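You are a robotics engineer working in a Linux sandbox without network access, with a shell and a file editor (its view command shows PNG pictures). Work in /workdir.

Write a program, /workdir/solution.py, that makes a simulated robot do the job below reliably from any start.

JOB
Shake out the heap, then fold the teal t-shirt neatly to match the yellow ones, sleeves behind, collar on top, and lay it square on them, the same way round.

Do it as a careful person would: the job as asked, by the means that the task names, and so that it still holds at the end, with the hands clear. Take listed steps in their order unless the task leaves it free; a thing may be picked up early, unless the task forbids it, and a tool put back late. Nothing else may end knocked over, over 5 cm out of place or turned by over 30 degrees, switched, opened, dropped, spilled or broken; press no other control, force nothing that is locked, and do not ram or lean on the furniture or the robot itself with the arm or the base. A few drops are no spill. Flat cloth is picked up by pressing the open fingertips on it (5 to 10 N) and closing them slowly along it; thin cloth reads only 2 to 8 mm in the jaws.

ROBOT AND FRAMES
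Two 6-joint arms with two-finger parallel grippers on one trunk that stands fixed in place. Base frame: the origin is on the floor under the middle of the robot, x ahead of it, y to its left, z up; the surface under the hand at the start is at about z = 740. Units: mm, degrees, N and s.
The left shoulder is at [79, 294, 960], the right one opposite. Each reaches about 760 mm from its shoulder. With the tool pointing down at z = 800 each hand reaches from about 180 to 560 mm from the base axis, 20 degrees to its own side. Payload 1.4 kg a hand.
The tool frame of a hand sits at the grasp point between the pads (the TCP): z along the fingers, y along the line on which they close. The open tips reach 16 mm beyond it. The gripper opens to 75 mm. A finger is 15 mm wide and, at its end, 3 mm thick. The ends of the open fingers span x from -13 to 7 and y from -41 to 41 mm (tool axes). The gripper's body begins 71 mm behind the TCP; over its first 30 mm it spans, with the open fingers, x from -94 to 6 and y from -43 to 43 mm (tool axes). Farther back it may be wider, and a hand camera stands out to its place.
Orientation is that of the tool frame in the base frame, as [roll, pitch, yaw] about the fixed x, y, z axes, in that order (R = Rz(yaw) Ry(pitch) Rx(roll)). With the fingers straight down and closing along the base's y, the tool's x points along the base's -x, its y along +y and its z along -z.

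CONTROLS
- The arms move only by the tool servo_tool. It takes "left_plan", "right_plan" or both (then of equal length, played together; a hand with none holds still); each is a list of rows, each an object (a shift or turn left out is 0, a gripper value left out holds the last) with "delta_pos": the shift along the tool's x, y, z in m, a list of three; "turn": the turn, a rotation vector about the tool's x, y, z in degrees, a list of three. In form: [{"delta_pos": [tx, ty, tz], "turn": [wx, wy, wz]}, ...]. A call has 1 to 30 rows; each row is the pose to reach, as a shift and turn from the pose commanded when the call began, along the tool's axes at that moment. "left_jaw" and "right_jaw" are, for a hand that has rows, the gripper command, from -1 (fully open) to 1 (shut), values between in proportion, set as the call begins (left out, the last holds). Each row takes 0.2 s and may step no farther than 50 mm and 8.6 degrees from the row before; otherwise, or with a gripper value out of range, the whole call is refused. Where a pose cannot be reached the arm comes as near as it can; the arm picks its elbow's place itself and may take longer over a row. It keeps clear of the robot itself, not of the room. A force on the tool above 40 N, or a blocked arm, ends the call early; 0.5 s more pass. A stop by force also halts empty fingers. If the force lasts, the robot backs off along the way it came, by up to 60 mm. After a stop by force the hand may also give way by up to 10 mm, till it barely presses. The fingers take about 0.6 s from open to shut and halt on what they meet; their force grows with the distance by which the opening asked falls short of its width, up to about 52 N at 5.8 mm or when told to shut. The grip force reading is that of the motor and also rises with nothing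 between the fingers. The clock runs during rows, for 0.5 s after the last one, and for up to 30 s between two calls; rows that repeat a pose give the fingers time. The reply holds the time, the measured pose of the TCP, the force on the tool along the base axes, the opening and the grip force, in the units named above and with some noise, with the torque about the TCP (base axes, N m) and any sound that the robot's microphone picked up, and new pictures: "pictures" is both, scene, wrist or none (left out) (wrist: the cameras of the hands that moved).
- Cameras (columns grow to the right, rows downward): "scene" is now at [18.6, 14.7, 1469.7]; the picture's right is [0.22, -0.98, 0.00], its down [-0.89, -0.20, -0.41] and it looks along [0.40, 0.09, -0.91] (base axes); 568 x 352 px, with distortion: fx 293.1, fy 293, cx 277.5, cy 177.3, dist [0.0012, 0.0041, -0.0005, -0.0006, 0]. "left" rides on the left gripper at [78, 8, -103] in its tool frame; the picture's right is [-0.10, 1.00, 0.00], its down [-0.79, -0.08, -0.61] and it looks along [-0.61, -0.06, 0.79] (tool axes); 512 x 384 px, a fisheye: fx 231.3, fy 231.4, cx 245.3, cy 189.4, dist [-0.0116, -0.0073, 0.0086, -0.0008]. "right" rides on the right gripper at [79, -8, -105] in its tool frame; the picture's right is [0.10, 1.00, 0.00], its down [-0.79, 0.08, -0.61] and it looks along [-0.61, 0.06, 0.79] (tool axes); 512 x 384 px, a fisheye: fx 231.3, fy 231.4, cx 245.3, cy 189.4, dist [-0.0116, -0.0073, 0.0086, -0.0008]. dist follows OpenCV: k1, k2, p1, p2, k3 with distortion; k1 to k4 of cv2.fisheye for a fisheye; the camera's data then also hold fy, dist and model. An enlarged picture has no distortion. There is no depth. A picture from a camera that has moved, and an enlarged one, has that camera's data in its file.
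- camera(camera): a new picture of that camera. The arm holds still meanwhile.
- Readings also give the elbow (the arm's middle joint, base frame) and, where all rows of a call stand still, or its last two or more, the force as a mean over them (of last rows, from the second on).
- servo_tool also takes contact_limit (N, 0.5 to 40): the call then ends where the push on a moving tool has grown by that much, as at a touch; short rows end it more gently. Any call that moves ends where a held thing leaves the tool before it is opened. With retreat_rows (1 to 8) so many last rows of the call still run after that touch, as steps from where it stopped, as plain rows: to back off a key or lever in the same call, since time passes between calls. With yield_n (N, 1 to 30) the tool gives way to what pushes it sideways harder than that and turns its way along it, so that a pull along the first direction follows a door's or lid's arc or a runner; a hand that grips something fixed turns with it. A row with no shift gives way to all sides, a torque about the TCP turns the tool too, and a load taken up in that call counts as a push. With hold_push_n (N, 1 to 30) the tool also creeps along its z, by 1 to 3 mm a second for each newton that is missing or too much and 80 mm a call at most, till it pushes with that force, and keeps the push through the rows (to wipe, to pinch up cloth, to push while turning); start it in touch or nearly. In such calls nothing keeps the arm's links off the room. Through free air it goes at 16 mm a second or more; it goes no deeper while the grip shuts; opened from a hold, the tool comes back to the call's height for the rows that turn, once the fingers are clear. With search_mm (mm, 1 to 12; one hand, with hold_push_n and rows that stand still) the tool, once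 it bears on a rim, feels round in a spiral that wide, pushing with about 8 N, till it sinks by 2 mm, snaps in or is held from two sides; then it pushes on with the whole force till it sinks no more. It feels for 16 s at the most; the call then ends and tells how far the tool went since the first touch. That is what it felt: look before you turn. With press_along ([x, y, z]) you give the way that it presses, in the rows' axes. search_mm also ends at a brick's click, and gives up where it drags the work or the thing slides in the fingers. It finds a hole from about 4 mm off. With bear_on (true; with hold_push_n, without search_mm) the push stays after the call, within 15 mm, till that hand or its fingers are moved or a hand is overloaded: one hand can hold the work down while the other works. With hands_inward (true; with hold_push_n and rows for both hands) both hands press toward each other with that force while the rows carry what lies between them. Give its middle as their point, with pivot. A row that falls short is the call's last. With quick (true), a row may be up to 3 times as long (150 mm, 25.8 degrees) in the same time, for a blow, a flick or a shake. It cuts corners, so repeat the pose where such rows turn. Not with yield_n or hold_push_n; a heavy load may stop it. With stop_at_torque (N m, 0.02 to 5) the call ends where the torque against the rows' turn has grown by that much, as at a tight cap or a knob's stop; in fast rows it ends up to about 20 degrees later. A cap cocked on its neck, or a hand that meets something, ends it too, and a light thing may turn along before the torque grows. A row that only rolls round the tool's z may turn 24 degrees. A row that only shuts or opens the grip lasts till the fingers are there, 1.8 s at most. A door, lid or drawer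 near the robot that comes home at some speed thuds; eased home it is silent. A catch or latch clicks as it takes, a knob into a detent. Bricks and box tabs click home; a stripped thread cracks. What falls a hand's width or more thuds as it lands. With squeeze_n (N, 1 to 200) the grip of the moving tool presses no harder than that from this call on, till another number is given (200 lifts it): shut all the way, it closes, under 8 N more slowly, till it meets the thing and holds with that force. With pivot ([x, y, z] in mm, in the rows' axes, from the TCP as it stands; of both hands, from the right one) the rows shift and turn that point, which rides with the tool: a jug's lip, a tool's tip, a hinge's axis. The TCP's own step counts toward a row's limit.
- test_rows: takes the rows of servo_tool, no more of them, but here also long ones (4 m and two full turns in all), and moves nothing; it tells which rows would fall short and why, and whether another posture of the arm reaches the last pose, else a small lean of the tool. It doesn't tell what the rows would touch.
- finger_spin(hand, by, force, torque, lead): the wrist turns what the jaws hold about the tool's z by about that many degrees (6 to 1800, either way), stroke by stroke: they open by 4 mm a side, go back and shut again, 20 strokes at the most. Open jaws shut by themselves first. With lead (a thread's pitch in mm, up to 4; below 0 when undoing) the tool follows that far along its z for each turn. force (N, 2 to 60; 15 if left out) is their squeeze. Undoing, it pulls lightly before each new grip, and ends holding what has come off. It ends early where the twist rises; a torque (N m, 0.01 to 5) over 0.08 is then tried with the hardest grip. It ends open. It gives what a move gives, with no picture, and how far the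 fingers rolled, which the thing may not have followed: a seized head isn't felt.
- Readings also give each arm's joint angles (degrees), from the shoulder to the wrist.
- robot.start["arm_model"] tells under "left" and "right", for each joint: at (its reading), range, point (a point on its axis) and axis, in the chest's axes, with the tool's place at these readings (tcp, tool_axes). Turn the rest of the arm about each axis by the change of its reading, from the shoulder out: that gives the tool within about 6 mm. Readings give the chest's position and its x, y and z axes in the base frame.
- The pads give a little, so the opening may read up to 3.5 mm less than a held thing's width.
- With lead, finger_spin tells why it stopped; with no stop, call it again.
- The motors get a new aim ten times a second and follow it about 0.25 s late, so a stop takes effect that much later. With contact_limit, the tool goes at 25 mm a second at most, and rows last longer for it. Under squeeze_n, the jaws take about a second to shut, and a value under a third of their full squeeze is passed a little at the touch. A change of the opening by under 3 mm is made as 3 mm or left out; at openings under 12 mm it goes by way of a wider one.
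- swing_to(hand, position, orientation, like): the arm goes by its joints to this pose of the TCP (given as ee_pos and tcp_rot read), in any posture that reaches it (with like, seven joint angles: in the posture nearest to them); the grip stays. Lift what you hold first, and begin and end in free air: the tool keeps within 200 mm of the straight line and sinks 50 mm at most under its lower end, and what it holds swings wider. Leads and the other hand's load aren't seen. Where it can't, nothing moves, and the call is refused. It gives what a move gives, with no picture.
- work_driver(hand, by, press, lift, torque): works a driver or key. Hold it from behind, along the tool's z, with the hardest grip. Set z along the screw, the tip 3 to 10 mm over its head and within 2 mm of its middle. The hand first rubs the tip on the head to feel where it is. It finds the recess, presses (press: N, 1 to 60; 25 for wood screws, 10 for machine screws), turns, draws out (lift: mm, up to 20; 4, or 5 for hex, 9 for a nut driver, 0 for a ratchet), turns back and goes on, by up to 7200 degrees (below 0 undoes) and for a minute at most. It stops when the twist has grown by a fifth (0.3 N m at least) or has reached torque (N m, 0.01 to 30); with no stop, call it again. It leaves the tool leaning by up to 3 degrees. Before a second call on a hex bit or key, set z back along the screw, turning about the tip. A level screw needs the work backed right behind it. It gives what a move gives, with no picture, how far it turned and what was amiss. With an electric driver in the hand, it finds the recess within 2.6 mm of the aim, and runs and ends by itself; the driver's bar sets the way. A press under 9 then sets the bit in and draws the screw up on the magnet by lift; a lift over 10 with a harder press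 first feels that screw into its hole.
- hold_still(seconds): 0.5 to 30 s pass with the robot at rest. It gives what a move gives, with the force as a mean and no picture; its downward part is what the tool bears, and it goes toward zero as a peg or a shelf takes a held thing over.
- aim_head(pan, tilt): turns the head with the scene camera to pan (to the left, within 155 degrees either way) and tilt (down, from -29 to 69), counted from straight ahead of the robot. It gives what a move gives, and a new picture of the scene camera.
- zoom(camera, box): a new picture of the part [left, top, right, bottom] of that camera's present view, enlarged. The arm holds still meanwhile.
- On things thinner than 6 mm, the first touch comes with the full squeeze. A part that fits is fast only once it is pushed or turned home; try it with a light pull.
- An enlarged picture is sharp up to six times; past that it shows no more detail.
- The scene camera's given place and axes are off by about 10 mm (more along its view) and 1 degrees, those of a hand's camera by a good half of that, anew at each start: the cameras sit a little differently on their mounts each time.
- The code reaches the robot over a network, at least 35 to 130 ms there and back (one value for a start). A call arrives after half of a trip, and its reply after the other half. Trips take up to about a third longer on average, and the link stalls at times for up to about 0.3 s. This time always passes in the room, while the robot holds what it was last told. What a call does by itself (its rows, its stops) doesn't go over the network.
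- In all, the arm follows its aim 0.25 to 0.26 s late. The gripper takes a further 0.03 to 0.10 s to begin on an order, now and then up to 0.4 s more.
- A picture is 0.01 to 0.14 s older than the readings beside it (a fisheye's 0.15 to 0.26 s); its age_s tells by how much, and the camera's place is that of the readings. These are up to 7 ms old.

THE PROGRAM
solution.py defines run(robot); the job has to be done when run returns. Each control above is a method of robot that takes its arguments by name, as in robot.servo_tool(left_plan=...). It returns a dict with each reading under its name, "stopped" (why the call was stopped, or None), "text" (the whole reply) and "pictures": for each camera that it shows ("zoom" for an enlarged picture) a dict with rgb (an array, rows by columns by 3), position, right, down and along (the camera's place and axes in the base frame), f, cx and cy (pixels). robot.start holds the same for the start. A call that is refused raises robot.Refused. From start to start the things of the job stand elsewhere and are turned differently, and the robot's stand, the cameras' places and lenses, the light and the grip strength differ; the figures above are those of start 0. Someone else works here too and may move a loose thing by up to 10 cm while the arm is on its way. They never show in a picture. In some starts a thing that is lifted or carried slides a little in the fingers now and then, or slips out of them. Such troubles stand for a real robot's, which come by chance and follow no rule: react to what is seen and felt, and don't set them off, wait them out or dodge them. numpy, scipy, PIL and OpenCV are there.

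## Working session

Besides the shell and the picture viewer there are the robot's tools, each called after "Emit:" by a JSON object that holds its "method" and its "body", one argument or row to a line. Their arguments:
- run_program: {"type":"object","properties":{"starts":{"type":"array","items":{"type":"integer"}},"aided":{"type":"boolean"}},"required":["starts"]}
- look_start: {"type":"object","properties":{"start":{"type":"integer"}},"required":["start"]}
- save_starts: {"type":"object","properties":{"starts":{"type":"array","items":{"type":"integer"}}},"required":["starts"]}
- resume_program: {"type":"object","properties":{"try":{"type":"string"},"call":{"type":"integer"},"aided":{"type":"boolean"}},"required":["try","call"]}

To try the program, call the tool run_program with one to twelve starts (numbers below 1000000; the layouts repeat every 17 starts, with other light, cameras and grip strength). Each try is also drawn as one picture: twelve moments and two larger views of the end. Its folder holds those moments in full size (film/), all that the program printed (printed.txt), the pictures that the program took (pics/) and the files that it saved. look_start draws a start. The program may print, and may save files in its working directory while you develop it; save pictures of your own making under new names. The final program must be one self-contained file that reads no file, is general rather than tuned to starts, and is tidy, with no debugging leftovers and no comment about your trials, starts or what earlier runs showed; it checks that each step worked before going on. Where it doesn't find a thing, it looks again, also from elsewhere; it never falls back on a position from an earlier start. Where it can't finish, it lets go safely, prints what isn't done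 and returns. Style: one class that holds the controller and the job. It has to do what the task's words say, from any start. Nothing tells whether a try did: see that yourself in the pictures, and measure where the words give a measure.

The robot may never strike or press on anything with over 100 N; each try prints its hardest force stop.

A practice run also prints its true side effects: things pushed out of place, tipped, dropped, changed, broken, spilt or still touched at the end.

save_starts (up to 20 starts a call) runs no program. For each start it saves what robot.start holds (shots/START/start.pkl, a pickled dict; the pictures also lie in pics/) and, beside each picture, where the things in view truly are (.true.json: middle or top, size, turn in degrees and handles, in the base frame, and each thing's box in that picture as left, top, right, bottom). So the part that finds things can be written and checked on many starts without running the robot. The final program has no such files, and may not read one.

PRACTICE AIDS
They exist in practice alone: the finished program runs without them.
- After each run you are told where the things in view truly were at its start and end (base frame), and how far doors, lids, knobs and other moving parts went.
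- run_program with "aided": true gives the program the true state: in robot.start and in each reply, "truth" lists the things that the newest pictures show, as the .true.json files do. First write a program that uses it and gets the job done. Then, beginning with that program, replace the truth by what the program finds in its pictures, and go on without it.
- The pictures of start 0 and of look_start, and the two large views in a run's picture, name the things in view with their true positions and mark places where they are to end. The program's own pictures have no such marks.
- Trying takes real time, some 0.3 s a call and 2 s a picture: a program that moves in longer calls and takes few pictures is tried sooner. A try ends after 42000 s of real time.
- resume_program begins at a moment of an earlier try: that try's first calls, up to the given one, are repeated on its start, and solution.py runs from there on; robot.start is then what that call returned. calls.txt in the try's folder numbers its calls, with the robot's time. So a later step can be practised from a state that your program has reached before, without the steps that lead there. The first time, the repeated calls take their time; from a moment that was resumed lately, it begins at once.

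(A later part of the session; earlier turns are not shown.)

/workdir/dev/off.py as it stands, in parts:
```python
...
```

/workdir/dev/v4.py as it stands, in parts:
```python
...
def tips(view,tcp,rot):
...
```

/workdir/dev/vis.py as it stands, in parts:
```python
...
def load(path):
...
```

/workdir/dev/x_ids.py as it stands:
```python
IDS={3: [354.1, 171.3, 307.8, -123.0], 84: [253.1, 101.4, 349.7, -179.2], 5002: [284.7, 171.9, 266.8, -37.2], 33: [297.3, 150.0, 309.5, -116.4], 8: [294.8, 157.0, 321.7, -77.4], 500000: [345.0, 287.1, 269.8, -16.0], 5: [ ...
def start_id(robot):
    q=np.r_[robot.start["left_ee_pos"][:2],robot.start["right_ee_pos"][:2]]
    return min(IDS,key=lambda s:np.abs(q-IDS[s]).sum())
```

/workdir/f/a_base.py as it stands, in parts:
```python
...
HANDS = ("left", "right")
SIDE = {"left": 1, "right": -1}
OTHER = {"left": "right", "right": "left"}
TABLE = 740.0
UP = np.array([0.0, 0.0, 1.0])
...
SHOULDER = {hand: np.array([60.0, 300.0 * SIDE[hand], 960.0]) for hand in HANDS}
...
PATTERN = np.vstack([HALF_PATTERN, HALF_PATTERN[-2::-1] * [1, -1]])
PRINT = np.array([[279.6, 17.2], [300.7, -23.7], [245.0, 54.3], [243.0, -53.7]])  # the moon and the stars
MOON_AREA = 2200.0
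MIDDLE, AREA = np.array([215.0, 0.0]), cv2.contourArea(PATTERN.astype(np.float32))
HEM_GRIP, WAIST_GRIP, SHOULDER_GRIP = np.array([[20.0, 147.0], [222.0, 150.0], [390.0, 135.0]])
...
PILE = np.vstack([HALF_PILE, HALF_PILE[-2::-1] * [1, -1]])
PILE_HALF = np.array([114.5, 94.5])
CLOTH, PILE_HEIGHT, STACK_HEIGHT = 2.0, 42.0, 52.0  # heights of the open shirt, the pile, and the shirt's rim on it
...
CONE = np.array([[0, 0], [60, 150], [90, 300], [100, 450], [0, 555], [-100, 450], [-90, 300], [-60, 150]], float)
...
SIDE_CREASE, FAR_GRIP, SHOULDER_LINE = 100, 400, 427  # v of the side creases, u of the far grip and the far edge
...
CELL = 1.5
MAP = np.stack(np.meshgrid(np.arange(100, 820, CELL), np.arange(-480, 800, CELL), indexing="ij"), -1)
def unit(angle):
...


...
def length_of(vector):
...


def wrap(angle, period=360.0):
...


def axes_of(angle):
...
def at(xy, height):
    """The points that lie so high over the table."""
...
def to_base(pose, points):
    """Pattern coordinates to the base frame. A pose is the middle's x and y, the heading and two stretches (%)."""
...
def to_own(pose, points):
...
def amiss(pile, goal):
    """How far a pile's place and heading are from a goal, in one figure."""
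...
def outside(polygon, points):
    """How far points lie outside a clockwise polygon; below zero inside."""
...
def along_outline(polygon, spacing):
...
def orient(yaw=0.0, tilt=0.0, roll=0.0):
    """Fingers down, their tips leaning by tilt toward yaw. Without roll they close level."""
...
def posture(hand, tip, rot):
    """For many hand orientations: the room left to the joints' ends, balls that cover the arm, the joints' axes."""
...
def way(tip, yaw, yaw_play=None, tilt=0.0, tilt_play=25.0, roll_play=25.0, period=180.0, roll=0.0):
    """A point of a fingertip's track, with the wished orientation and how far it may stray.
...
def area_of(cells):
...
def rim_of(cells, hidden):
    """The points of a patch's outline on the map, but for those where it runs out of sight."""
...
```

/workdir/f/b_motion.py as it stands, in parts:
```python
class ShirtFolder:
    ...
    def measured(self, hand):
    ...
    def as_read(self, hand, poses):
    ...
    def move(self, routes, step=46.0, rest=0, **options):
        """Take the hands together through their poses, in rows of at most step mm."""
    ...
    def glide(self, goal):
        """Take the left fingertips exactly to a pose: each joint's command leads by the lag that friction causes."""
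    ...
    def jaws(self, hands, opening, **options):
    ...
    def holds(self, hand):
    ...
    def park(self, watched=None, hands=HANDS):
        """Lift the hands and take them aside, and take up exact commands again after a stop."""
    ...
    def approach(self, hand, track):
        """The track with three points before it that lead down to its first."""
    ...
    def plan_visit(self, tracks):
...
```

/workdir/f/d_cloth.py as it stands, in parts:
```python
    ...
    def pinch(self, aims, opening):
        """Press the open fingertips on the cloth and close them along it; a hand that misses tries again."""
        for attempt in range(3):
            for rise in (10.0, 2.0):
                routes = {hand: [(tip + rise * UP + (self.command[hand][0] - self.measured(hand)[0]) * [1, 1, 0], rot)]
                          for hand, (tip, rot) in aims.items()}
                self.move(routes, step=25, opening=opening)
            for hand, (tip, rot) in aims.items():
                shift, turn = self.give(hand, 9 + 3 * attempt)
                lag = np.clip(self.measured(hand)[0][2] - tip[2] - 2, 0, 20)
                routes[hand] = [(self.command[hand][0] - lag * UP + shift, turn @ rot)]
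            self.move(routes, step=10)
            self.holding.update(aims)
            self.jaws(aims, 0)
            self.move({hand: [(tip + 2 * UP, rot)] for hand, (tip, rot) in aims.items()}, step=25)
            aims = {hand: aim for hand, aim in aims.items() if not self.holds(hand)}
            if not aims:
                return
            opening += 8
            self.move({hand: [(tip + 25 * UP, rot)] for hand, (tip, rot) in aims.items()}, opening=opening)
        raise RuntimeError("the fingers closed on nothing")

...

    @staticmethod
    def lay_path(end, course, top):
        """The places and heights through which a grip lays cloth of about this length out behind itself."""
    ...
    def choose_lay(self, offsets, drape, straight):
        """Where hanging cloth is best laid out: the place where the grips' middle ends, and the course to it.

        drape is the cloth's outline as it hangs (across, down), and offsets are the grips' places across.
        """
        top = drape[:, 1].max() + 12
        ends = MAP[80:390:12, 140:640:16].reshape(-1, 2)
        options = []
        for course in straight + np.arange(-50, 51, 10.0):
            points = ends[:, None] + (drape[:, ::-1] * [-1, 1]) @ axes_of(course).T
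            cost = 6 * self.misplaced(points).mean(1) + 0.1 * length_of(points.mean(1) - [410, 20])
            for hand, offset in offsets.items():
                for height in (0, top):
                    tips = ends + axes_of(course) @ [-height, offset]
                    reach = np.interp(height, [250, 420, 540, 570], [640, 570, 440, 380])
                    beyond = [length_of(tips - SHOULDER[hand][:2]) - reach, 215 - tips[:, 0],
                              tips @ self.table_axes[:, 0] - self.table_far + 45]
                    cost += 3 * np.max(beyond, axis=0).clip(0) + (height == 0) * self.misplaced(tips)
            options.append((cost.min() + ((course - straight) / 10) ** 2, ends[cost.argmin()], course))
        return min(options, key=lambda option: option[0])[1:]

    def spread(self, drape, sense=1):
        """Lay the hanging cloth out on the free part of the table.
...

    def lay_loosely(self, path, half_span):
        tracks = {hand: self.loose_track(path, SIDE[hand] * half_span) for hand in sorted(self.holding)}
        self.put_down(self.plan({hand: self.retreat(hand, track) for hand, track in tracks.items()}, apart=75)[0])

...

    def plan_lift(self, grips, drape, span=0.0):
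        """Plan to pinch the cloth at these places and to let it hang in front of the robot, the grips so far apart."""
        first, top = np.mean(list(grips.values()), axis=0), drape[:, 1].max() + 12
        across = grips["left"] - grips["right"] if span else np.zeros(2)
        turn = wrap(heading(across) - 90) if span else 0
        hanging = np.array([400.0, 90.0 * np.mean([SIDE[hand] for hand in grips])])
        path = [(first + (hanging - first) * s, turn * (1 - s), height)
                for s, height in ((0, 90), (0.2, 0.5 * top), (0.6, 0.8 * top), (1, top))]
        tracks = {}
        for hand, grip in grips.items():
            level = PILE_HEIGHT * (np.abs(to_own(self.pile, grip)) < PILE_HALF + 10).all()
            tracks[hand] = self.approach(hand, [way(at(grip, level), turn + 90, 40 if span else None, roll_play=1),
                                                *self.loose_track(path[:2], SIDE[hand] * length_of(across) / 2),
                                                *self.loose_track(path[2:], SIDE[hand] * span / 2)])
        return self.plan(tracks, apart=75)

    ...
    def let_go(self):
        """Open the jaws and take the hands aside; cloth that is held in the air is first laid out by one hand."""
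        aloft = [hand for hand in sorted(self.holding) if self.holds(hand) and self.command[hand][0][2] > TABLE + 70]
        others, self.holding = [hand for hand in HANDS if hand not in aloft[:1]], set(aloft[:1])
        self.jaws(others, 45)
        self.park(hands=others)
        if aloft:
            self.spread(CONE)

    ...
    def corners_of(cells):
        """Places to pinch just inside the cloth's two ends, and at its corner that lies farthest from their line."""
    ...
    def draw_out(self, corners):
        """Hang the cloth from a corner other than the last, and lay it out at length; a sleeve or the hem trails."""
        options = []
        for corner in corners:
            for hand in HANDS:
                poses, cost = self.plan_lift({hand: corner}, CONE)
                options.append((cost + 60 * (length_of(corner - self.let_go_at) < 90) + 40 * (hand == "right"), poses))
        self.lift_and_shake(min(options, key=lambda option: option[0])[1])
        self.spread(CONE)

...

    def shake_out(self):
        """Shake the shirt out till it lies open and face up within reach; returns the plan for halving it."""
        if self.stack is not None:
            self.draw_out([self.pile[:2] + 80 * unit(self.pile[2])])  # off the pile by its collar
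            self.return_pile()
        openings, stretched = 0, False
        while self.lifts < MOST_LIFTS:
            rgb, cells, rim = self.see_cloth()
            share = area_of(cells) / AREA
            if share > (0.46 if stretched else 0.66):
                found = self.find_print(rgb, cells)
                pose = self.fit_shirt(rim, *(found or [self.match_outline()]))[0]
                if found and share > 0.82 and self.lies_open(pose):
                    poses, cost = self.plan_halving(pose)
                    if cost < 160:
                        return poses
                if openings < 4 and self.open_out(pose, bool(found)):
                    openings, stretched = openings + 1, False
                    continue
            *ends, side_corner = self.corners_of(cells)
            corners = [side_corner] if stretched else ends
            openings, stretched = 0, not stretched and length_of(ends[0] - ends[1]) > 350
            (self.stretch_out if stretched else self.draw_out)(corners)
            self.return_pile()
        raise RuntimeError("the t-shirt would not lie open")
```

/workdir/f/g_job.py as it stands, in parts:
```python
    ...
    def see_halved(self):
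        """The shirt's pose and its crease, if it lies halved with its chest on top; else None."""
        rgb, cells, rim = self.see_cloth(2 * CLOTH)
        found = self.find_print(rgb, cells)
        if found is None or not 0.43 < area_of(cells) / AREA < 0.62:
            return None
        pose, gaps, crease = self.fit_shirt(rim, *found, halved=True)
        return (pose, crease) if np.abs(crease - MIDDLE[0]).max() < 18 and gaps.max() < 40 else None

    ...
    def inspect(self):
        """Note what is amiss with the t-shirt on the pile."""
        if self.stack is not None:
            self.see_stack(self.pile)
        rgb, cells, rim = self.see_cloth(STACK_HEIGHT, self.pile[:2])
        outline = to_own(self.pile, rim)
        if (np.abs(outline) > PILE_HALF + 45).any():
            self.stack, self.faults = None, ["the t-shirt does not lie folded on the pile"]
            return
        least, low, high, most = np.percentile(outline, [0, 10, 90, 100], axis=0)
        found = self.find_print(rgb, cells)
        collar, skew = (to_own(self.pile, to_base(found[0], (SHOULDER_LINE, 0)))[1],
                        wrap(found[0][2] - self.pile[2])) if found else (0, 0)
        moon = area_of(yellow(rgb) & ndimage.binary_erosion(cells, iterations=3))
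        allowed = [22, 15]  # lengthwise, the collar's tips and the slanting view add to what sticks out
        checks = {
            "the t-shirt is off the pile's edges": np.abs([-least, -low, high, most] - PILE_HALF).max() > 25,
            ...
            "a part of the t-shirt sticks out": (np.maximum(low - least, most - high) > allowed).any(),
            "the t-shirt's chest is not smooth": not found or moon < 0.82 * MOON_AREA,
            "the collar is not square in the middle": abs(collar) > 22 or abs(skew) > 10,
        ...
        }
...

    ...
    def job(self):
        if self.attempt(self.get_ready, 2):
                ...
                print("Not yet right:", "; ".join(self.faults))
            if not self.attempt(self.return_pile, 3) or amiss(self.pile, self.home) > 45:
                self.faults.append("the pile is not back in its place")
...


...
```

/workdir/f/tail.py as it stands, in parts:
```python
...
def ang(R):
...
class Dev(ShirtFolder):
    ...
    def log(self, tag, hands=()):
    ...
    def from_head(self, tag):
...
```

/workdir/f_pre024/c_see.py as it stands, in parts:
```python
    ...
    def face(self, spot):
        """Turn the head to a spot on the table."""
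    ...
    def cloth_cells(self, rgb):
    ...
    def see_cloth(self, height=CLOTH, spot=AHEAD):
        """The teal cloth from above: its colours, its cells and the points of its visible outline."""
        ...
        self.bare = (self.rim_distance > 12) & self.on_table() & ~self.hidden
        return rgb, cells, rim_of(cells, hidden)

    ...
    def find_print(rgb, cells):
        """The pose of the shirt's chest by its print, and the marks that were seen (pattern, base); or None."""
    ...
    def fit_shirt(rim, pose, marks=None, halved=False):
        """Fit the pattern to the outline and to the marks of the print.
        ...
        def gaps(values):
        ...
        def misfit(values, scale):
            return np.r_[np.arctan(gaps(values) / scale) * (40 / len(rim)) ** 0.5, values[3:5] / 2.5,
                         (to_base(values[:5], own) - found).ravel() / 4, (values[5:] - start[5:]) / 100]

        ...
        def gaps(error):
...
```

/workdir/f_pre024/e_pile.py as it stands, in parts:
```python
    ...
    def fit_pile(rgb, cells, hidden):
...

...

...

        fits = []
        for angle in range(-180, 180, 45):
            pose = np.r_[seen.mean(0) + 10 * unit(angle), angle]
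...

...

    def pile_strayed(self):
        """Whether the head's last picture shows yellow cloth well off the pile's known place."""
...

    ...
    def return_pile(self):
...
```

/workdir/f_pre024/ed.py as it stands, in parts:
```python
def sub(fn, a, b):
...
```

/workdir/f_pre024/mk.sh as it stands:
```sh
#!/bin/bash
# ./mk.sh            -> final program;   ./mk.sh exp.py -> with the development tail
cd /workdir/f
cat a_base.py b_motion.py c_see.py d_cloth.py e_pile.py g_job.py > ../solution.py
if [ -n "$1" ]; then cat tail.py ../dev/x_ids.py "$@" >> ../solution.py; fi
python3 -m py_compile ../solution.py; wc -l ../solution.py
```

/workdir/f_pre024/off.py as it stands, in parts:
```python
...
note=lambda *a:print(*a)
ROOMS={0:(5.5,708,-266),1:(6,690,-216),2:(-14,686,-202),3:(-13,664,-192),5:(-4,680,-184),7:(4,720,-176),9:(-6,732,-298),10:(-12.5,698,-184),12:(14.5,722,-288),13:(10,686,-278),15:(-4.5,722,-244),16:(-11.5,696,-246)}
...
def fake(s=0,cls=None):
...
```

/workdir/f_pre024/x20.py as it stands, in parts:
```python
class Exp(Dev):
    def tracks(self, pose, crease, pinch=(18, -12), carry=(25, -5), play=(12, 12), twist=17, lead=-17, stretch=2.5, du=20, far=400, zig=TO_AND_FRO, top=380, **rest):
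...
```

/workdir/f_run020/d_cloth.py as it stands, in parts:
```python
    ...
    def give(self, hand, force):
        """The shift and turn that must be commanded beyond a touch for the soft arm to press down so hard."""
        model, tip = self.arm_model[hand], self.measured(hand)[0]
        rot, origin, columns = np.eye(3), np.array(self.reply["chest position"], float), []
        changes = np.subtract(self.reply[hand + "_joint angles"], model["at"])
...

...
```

```bash
cd /workdir/f; cat > p9.py <<'E'
from ed import sub
# laying places
sub('d_cloth.py','for course in straight + np.arange(-50, 51, 10.0):','for course in straight + np.arange(-30, 31, 10.0):')
sub('d_cloth.py','''                    beyond = [length_of(tips - SHOULDER[hand][:2]) - reach, 215 - tips[:, 0],
''','''                    beyond = [length_of(tips - SHOULDER[hand][:2]) - reach, 215 - tips[:, 0],
                              250 - length_of(tips - SHOULDER[OTHER[hand]][:2]),
''')
sub('d_cloth.py','''    def lay_loosely(self, path, half_span):''','''    def lay_out(self):
        """Spread the cloth that hangs from one hand, or lower it in a heap while the pile is in the way."""
        if self.pile_away():
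            self.lay_loosely([(self.pile[:2] - [50, 280], 0, height) for height in (540, 350, 150, 60)], 0)
        else:
            self.spread(CONE)

    def lay_loosely(self, path, half_span):''')
sub('d_cloth.py','''        if aloft:
            self.spread(CONE)''','''        if aloft:
            self.lay_out()''')
sub('d_cloth.py','''option[0])[1])
        self.spread(CONE)''','''option[0])[1])
        self.lay_out()''')
sub('d_cloth.py','''            level = PILE_HEIGHT * (np.abs(to_own(self.pile, grip)) < PILE_HALF + 10).all()
            tracks[hand] = self.approach(hand, [way(at(grip, level), turn + 90, 40 if span else None, roll_play=1),
''','''            tracks[hand] = self.approach(hand, [way(self.ground(grip), turn + 90, 40 if span else None, roll_play=1),
''')
sub('d_cloth.py','''    def plan_lift(self''','''    def ground(self, seen):
        """Where cloth lies that the head sees in line with a place on the table: there, or nearer on the pile."""
        nearer = seen + (self.head["eye"][:2] - seen) * PILE_HEIGHT / (self.head["eye"][2] - TABLE)
        return at(nearer, PILE_HEIGHT) if outside(PILE, to_own(self.pile, [nearer])) < 8 else at(seen, 0)

    def plan_lift(self''')
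sub('d_cloth.py','''        if self.stack is not None:
            self.draw_out([self.pile[:2] + 80 * unit(self.pile[2])])  # off the pile by its collar
            self.return_pile()
''','''        self.clear_pile()
''')
sub('d_cloth.py','''    def shake_out(self):''','''    def clear_pile(self):
        """Take a shirt that has to be folded anew off the pile, and the pile out of the way."""
        if self.stack is not None:
            self.return_pile()
            middle = MAP[self.see_cloth(spot=self.pile[:2])[1]].mean(0)
            self.draw_out(middle + np.array([[65, 50], [65, -50]]) @ axes_of(self.pile[2]).T)
        elif self.pile_away():
            cells = self.see_cloth()[1]
            if area_of(outside(PILE, to_own(self.pile, MAP[cells])) < -10) > 1000:
                self.draw_out(self.corners_of(cells))
        self.return_pile()

    def shake_out(self):''')
sub('e_pile.py','''    def pile_strayed(self):''','''    def pile_away(self):
        return length_of(self.pile[:2] - self.home[:2]) > 45 or abs(wrap(self.pile[2] - self.home[2])) > 25

    def pile_strayed(self):''')
sub('g_job.py','or amiss(self.pile, self.home) > 45:','or self.pile_away():')
# a hand that misses goes deeper where it met nothing
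sub('d_cloth.py','''            self.move({hand: [(tip + 2 * UP, rot)] for hand, (tip, rot) in aims.items()}, step=25)
            aims = {hand: aim for hand, aim in aims.items() if not self.holds(hand)}
''','''            sunk = {hand: max(tip[2] - self.measured(hand)[0][2], 0) for hand, (tip, _) in aims.items()}
            self.move({hand: [(tip + 2 * UP, rot)] for hand, (tip, rot) in aims.items()}, step=25)
            aims = {hand: (tip - sunk[hand] * UP, rot) for hand, (tip, rot) in aims.items() if not self.holds(hand)}
''')
# the pile's heading, once known, can't flip
sub('e_pile.py','''    @staticmethod
    def fit_pile(rgb, cells, hidden):''','''    def fit_pile(self, rgb, cells, hidden):''')
sub('e_pile.py','for angle in range(-180, 180, 45):','for angle in range(-180, 180, 45) if self.pile is None else self.pile[2] + np.array([-35, 0, 35]):')
# cloth that hangs over the table's edge doesn't show its outline
sub('c_see.py','''        return rgb, cells, rim_of(cells, hidden)''','''        return rgb, cells, rim_of(cells, hidden | (MAP @ self.table_axes[:, 1] < self.table_right + 10))''')
sub('g_job.py','if found is None or not 0.43 < area_of(cells) / AREA < 0.62:','if found is None or not 0.4 < area_of(cells) / AREA < 0.62:')
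sub('g_job.py','''        found = self.find_print(rgb, cells)
        collar, skew = (to_own(self.pile, to_base(found[0], (SHOULDER_LINE, 0)))[1],
                        wrap(found[0][2] - self.pile[2])) if found else (0, 0)
''','''        found, collar, skew = self.find_print(rgb, cells), 0, 0
        if found and len(found[1][0]) == len(PRINT):
            collar, skew = to_own(self.pile, to_base(found[0], (SHOULDER_LINE, 0)))[1], wrap(found[0][2] - self.pile[2])
''')
sub('g_job.py','not found or moon < 0.82 * MOON_AREA','moon < 0.82 * MOON_AREA')
E
python3 p9.py; ./mk.sh none.py; cat > o20.py <<'E'
exec(open('off.py').read())
for s in (0,2,3,7,9,12,16):
  for corner,sense in ((SHOULDER_GRIP,1),(HEM_GRIP,-1),(None,'left'),(None,'right'),(None,'heapleft'),(None,'heapright')):
    c=fake(s)
    P=c.plan
    def plan(t,apart=30):
        o=P(t,apart); print(s,sense,round(o[1]),*[(h[0],p[1][0].round().tolist(),ang(p[1][1]),p[-4][0].round().tolist(),round(min(posture(h,t,r[None])[0][0] for t,r in p))) for h,p in o[0].items()]); return o
    c.plan=plan; c.put_down=lambda p:0
    if corner is not None:
        drape = (along_outline(PATTERN, 60) - corner * [1, 0])[:, ::-1] * [1, -sense]; half=corner[1]+5
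        c.command={'left':(np.array([400,half,1170.]),orient(80,15,-40)),'right':(np.array([400,-half,1170.]),orient(130,10,-40))}; c.holding=set(HANDS)
        c.spread(drape,sense)
    else:
        h=sense.replace('heap',''); c.holding={h}; c.command[h]=(np.array([400,90*SIDE[h],1300.]),orient(-30*SIDE[h],60))
        if 'heap' in sense:
            if s: continue
            c.pile=np.array([445,255,7.])
        c.lay_out()
E
python3 o20.py; cat > o21.py <<'E'
exec(open('off.py').read())
for run,lay in (('024_start2064',7),('021_start1027',7),('022_start2047',7),('024_start2069',12),('024_start2057',0)):
    c=fake(lay); rgb=cv2.imread(glob.glob('../runs/%s/raw03*'%run)[0])[...,::-1]
    cells=ndimage.binary_dilation(c.cloth_cells(rgb),np.ones((3,3)))
    for hid in (0,1):
        rim=rim_of(cells,(rgb.max(-1)==0)|(hid&(MAP @ c.table_axes[:, 1] < c.table_right + 10)).astype(bool))
        p,g,cr=c.fit_shirt(rim,*c.find_print(rgb,cells),halved=True); print(run,hid,p,g.max().round(),cr)
E
python3 o21.py
```

```text
1596 ../solution.py
0 1 22 ('l', [214.0, 230.0, 1154.0], '60/15/-40', [616.0, 230.0, 749.0], 2) ('r', [214.0, -50.0, 1154.0], '120/20/-30', [616.0, -50.0, 749.0], 6)
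0 -1 50 ('l', [661.0, 194.0, 1194.0], '90/-15/-60', [220.0, 194.0, 749.0], 4) ('r', [661.0, -110.0, 1194.0], '100/60/-60', [220.0, -110.0, 749.0], 3)
0 left 24 ('l', [426.0, 360.0, 1324.0], '-50/65/40', [328.0, -198.0, 749.0], 3)
0 right 27 ('r', [408.0, -276.0, 1324.0], '-30/65/40', [310.0, 282.0, 749.0], 5)
0 heapleft 15 ('l', [395.0, -25.0, 1090.0], '-10/45/-20', [395.0, -25.0, 800.0], 3)
0 heapright 13 ('r', [395.0, -25.0, 1090.0], '30/45/0', [395.0, -25.0, 800.0], 3)
2 1 21 ('l', [232.0, 182.0, 1154.0], '70/0/-40', [634.0, 182.0, 749.0], 5) ('r', [232.0, -98.0, 1154.0], '110/20/-30', [634.0, -98.0, 749.0], 6)
2 -1 70 ('l', [661.0, 122.0, 1194.0], '60/55/-60', [220.0, 122.0, 749.0], 2) ('r', [661.0, -182.0, 1194.0], '60/60/-60', [220.0, -182.0, 749.0], 6)
2 left 27 ('l', [444.0, 312.0, 1324.0], '-50/65/40', [346.0, -246.0, 749.0], 3)
2 right 27 ('r', [408.0, -276.0, 1324.0], '-30/65/40', [310.0, 282.0, 749.0], 5)
3 1 22 ('l', [214.0, 206.0, 1154.0], '60/10/-40', [616.0, 206.0, 749.0], 2) ('r', [214.0, -74.0, 1154.0], '110/20/-30', [616.0, -74.0, 749.0], 5)
3 -1 131 ('l', [661.0, 146.0, 1194.0], '70/55/-60', [220.0, 146.0, 749.0], 3) ('r', [661.0, -158.0, 1194.0], '110/-20/-60', [220.0, -158.0, 749.0], 2)
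3 left 26 ('l', [382.0, 321.0, 1324.0], '30/65/-40', [382.0, -246.0, 749.0], 6)
3 right 28 ('r', [426.0, -276.0, 1324.0], '60/65/-40', [328.0, 282.0, 749.0], 4)
7 1 24 ('l', [214.0, 278.0, 1154.0], '70/25/-40', [616.0, 278.0, 749.0], 3) ('r', [214.0, -2.0, 1154.0], '120/20/-30', [616.0, -2.0, 749.0], 5)
7 -1 52 ('l', [661.0, 242.0, 1194.0], '90/-10/-60', [220.0, 242.0, 749.0], 3) ('r', [661.0, -62.0, 1194.0], '90/65/-60', [220.0, -62.0, 749.0], 3)
7 left 24 ('l', [400.0, 465.0, 1324.0], '-30/65/40', [400.0, -102.0, 749.0], 3)
7 right 29 ('r', [408.0, -252.0, 1324.0], '60/65/-40', [310.0, 306.0, 749.0], 5)
9 1 23 ('l', [232.0, 86.0, 1154.0], '50/10/-40', [634.0, 86.0, 749.0], 6) ('r', [232.0, -194.0, 1154.0], '120/10/-40', [634.0, -194.0, 749.0], 6)
9 -1 48 ('l', [661.0, 122.0, 1194.0], '60/55/-60', [220.0, 122.0, 749.0], 2) ('r', [661.0, -182.0, 1194.0], '110/-15/-60', [220.0, -182.0, 749.0], 3)
9 left 26 ('l', [408.0, 288.0, 1324.0], '-60/65/40', [310.0, -270.0, 749.0], 5)
9 right 28 ('r', [444.0, -300.0, 1324.0], '50/65/-40', [346.0, 258.0, 749.0], 3)
12 1 25 ('l', [214.0, 278.0, 1154.0], '70/25/-40', [616.0, 278.0, 749.0], 3) ('r', [214.0, -2.0, 1154.0], '120/20/-30', [616.0, -2.0, 749.0], 5)
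12 -1 246 ('l', [714.0, 169.0, 1194.0], '60/65/-60', [332.0, 390.0, 749.0], -5) ('r', [562.0, -94.0, 1194.0], '90/15/-60', [180.0, 126.0, 749.0], 8)
12 left 24 ('l', [426.0, 384.0, 1324.0], '-40/65/40', [328.0, -174.0, 749.0], 4)
12 right 27 ('r', [408.0, -276.0, 1324.0], '-30/65/40', [310.0, 282.0, 749.0], 5)
16 1 23 ('l', [214.0, 62.0, 1154.0], '50/10/-40', [616.0, 62.0, 749.0], 6) ('r', [214.0, -218.0, 1154.0], '110/15/-40', [616.0, -218.0, 749.0], 3)
16 -1 51 ('l', [661.0, 98.0, 1194.0], '60/60/-60', [220.0, 98.0, 749.0], 3) ('r', [661.0, -206.0, 1194.0], '110/-15/-60', [220.0, -206.0, 749.0], 4)
16 left 27 ('l', [426.0, 288.0, 1324.0], '-50/65/40', [328.0, -270.0, 749.0], 5)
16 right 28 ('r', [444.0, -300.0, 1324.0], '50/65/-40', [346.0, 258.0, 749.0], 3)
024_start2064 0 [ 365.  -136.4   49.1    0.4   -1.4] 34.0 [251.6 217.6]
024_start2064 1 [ 365.3 -136.3   49.2    0.3   -1.3] 33.0 [221.3 218.8]
021_start1027 0 [ 369.2 -133.9   55.2    0.9   -1.4] 35.0 [216.6 226.6]
021_start1027 1 [ 369.3 -134.    55.3    1.    -1.4] 34.0 [214.3 226.7]
022_start2047 0 [ 373.3 -128.1   53.3    0.2   -1.2] 24.0 [218.9 216.1]
022_start2047 1 [ 373.4 -128.1   53.3    0.2   -1.1] 23.0 [215.5 216.3]
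024_start2069 0 [ 386.2 -123.5   54.5    0.1   -1.3] 14.0 [217.3 216. ]
024_start2069 1 [ 386.3 -123.7   54.5    0.1   -0.5] 14.0 [216.5 216.3]
024_start2057 0 [ 378.4 -140.2   53.3    1.4   -0.3] 35.0 [227.8 224.7]
024_start2057 1 [ 376.  -138.4   49.9    0.7   -1.6] 32.0 [232.3 219.5]
```

```bash
cd /workdir/f; cat > o21.py <<'E'
exec(open('off.py').read())
ims=[]
for d in sorted(glob.glob('../runs/02[24]_start*')):
    lay=int(d.split('start')[1])%17
    if lay not in ROOMS or lay==16: continue
    c=fake(lay); rgb=cv2.imread(glob.glob(d+'/raw04*')[0])[...,::-1]
    cells=ndimage.binary_dilation(c.cloth_cells(rgb),np.ones((3,3))); f=c.find_print(rgb,cells)
    if not f: continue
    o=[d[8:],round(f[0][2],1),len(f[1][0])]; im=np.ascontiguousarray(rgb[...,::-1]); P=[]
    for hid in (0,1):
        rim=rim_of(cells,(rgb.max(-1)==0)|(hid&(MAP @ c.table_axes[:, 1] < c.table_right + 10)).astype(bool))
        p,g,cr=c.fit_shirt(rim,*f,halved=True); o+=[p[2].round(1),g.max().round(),cr]; P.append(p[2])
        px = lambda p: np.round(((np.asarray(p) - MAP[0, 0]) / CELL)[..., ::-1] * 8).astype(np.int32)
        cv2.polylines(im,[px(to_base(p,PATTERN)),px(to_base(p,[(cr[0],-94),(cr[1],94)]))],True,(0,255*hid,255),1,cv2.LINE_AA,3)
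    print(*o)
    if abs(P[0]-P[1])>1: ims.append(cv2.resize(np.ascontiguousarray(im[::-1,::-1][90:420,420:760]),None,fx=1.6,fy=1.6))
cv2.imwrite('../m1.png',np.hstack(ims))
E
python3 o21.py
```

```text
022_start2040 54.8 4 53.1 16.0 [217.5 213. ] 53.0 16.0 [217.1 213.3]
022_start2042 53.7 4 52.2 16.0 [223.2 216.2] 52.2 16.0 [223.2 216.2]
022_start2043 53.5 4 52.7 20.0 [223.6 215.6] 52.7 20.0 [223.6 215.6]
022_start2047 54.3 4 53.2 24.0 [219.1 215.9] 53.3 24.0 [216. 216.]
022_start2049 56.7 4 57.0 9.0 [211.2 210.5] 57.0 9.0 [211.2 210.5]
022_start2050 53.6 4 52.6 9.0 [217.4 210.2] 52.6 9.0 [217.4 210.2]
022_start2052 53.6 4 53.4 35.0 [226.9 220. ] 53.4 34.0 [223.6 221.2]
022_start2053 55.3 4 53.5 23.0 [229.2 217.2] 53.2 23.0 [229.5 217.3]
024_start2057 54.4 4 53.7 35.0 [227.1 225.2] 49.8 33.0 [232.5 219.4]
024_start2058 52.1 4 50.1 29.0 [227.1 225.4] 49.5 28.0 [225.2 224.9]
024_start2059 55.8 4 54.3 28.0 [223.6 221. ] 54.3 28.0 [223.6 221. ]
024_start2060 55.8 4 56.4 22.0 [222.5 224.9] 56.4 22.0 [222.5 224.9]
024_start2062 55.7 4 55.0 20.0 [217.7 215.1] 55.0 20.0 [217.3 215.2]
024_start2066 55.5 4 55.5 33.0 [216.6 224.6] 55.5 33.0 [216.6 224.6]
024_start2067 54.3 4 53.0 6.0 [219.2 208.7] 53.0 6.0 [219.2 208.7]
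024_start2069 54.9 4 54.4 15.0 [217.4 215.9] 54.3 15.0 [216.6 216.2]
024_start2070 55.2 4 53.7 26.0 [229.1 216.2] 53.4 26.0 [227.5 216.9]
024_start2072 53.5 4 53.2 22.0 [216.3 215.4] 53.2 22.0 [216.3 215.4]
```

View /workdir/m1.png

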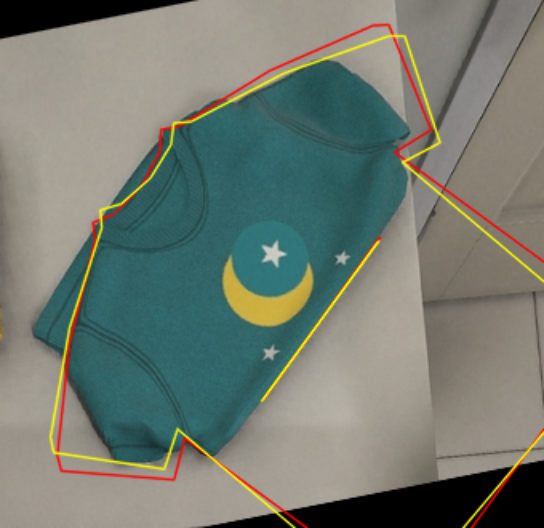

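```bash
cd /workdir/f; cat > p10.py <<'E'
from ed import sub
sub('c_see.py','found).ravel() / 4,','found).ravel() / 2.5,')
sub('d_cloth.py','- reach, 215 - tips[:, 0],','- reach, 5 * (215 - tips[:, 0]),')
sub('g_job.py','< 18 and gaps.max() < 40','< 20 and gaps.max() < 45')
E
python3 p10.py; ./mk.sh none.py; python3 o20.py | grep -e " -1 "; python3 o21.py 2>&1 | awk '{print $1,$2,$8,$9,$10,$11,$12}' | head -18 | tr '\n' ';'
python3 - <<'E'
import glob,json
ids={}
for f in sorted(glob.glob('/workdir/runs/02*_start*/pics/000_left.json')):
    ids[int(f.split('start')[1].split('/')[0])]=json.load(open(f))['position']+json.load(open(f.replace('left','right')))['position']
open('/workdir/dev/x_ids.py','w').write('\nIDS=%r\ndef start_id(robot):\n    q=np.r_[robot.start["pictures"]["left"]["position"],robot.start["pictures"]["right"]["position"]]\n    return min(IDS,key=lambda s:np.abs(q-IDS[s]).sum())\n'%ids)
print(len(ids))
E
cat > x25.py <<'E'


class Exp(Dev):
    raise_right = 0

    def plan_laying(self, pose, crease):
        poses, cost = super().plan_laying(pose, crease)
        tip, rot = poses['right'][3]
        poses['right'][3] = tip + self.raise_right * UP, rot
        return poses, cost

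    def on_pile(self, a, b, h):
        return at(self.pile[:2] + axes_of(self.pile[2]) @ [a, b], PILE_HEIGHT + h)

    def visit(self, points, yaw, opening):
        track = [way(self.on_pile(*p), self.pile[2] + yaw, 6, 0, 12, 2) for p in points]
        poses = self.plan_visit({'left': track})[0]['left']
        self.move({'left': self.as_read('left', poses[:3])}, opening=opening)
        return poses

    def done(self, poses, tag):
        self.move({'left': poses[-3:-2]})
        self.park()
        self.face(self.pile[:2])
        self.from_head(tag)

    def press(self, force):
        shift, turn = self.give('left', force)
        tip, rot = self.command['left']
        self.move({'left': [(tip + shift, turn @ rot)]}, step=8)
        self.log('  pressed', ['left'])

    def pat(self):
        spots = [(-92, -38), (-92, 38)]
        poses = self.visit([(a, b, h) for a, b in spots for h in (55, 8, 55)], 0, 75)
        for i, pose in enumerate(poses[3:-3]):
            self.glide(pose)
            if i % 3 == 1:
                self.press(6)
        self.done(poses, 'laidpat')

    def sweep(self):
        pts = [(a, b, h) for b in (-25, 25) for a, h in ((-35, 55), (-35, 20), (-70, 16), (-100, 15), (-135, 15), (-140, 55))]
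        poses = self.visit(pts, 0, 75)
        for pose in poses[3:-3]:
            self.glide(pose)
        self.done(poses, 'laidsweep')

    def widen(self):
        poses = self.visit([(a, b, h) for b in (-55, 10) for a, h in ((-55, 55), (-55, 6), (-90, 30), (-90, 55))], 90, 0)
        for i, pose in enumerate(poses[3:-3]):
            if i == 4:
                self.jaws(['left'], 0)
            self.glide(pose)
            if i % 4 == 1:
                self.press(2)
                for opening in (25, 50, 75):
                    tip, rot = self.command['left']
                    self.move({'left': [(tip - 13 * np.r_[unit(self.pile[2]), 0], rot)]}, opening=opening)
                    self.log('  widened', ['left'])
        self.done(poses, 'laidwiden')

    def return_pile(self):
        if self.stack is not None:
            for name in self.order:
                getattr(self, name)()


def run(robot):
    global MOST_LIFTS, MOST_GOES, STRETCH
    MOST_LIFTS, MOST_GOES, STRETCH = 3, 2, 9
    c = Exp(robot)
    k = [2069, 2052, 1032, 2043, 2060, 2057, 2040, 2053, 2070, 2058, 1021, 2059].index(start_id(robot))
    c.raise_right = 6 * (k % 2 == 0)
    c.order = [('pat', 'sweep'), ('sweep', 'widen'), ('widen', 'pat')][k % 3]
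    note('VARIANT', k, c.raise_right, c.order)
    c.job()
E
./mk.sh x25.py; cat > o22.py <<'E'
exec(open('off.py').read())
c=fake(12,Exp); c.pile=np.array([450,255,7.])
c.move=lambda *a,**k:0; c.glide=lambda p:0; c.press=lambda f:0; c.done=lambda *a:0; c.jaws=lambda *a:0; c.log=lambda *a:0
c.pat(); c.sweep(); c.widen()
E
python3 o22.py
```

```text
1596 ../solution.py
0 -1 50 ('l', [661.0, 194.0, 1194.0], '90/-15/-60', [220.0, 194.0, 749.0], 4) ('r', [661.0, -110.0, 1194.0], '100/60/-60', [220.0, -110.0, 749.0], 3)
2 -1 70 ('l', [661.0, 122.0, 1194.0], '60/55/-60', [220.0, 122.0, 749.0], 2) ('r', [661.0, -182.0, 1194.0], '60/60/-60', [220.0, -182.0, 749.0], 6)
3 -1 131 ('l', [661.0, 146.0, 1194.0], '70/55/-60', [220.0, 146.0, 749.0], 3) ('r', [661.0, -158.0, 1194.0], '110/-20/-60', [220.0, -158.0, 749.0], 2)
7 -1 52 ('l', [661.0, 242.0, 1194.0], '90/-10/-60', [220.0, 242.0, 749.0], 3) ('r', [661.0, -62.0, 1194.0], '90/65/-60', [220.0, -62.0, 749.0], 3)
9 -1 48 ('l', [661.0, 122.0, 1194.0], '60/55/-60', [220.0, 122.0, 749.0], 2) ('r', [661.0, -182.0, 1194.0], '110/-15/-60', [220.0, -182.0, 749.0], 3)
12 -1 52 ('l', [661.0, 242.0, 1194.0], '90/-10/-60', [220.0, 242.0, 749.0], 3) ('r', [661.0, -62.0, 1194.0], '90/65/-60', [220.0, -62.0, 749.0], 3)
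16 -1 51 ('l', [661.0, 98.0, 1194.0], '60/60/-60', [220.0, 98.0, 749.0], 3) ('r', [661.0, -206.0, 1194.0], '110/-15/-60', [220.0, -206.0, 749.0], 4)
022_start2040 54.8 53.4 15.0 [216.2 213.6] ;022_start2042 53.7 52.5 16.0 [222.5 216.5] ;022_start2043 53.5 52.8 20.0 [223.3 215.7] ;022_start2047 54.3 ] 53.4 24.0 [215.8 216.2];022_start2049 56.7 ] 56.9 9.0 [210.9 210.;022_start2050 53.6 52.7 9.0 [217.1 210.4] ;022_start2052 53.6 53.4 34.0 [223.4 220.9] ;022_start2053 55.3 53.7 24.0 [228.5 217.8] ;024_start2057 54.4 53.5 36.0 [227.1 225.6] ;024_start2058 52.1 50.9 30.0 [223.2 228. ];024_start2059 55.8 54.6 29.0 [222.9 221.4] ;024_start2060 55.8 ] 56.3 22.0 [222.8 225.;024_start2062 55.7 55.1 21.0 [217.4 215.5] ;024_start2066 55.5 55.5 33.0 [216.8 224.8] ;024_start2067 54.3 53.2 6.0 [219.1 209.2] ;024_start2069 54.9 54.6 14.0 [216.5 216.9] ;024_start2070 55.2 53.8 26.0 [226.7 217.5] ;024_start2072 53.5 53.3 21.0 [216.6 214.5] ;47
1672 ../solution.py
  plan 1 l 7/0/0 7/0/0 7/0/0 7/0/0 7/0/0 7/0/0 7/5/0 7/10/0 7/10/0
  plan 1 l 7/0/0 7/0/0 7/0/0 7/0/0 7/0/0 7/0/0 7/0/0 7/0/0 7/0/0 7/0/0 7/0/0 7/0/0 7/5/0 7/10/0 7/10/0
  plan 10 l -83/0/0 -83/0/0 -83/0/0 -83/0/0 -83/0/0 -83/0/0 -83/0/0 -83/0/0 -83/0/0 -83/0/0 -73/0/0
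```

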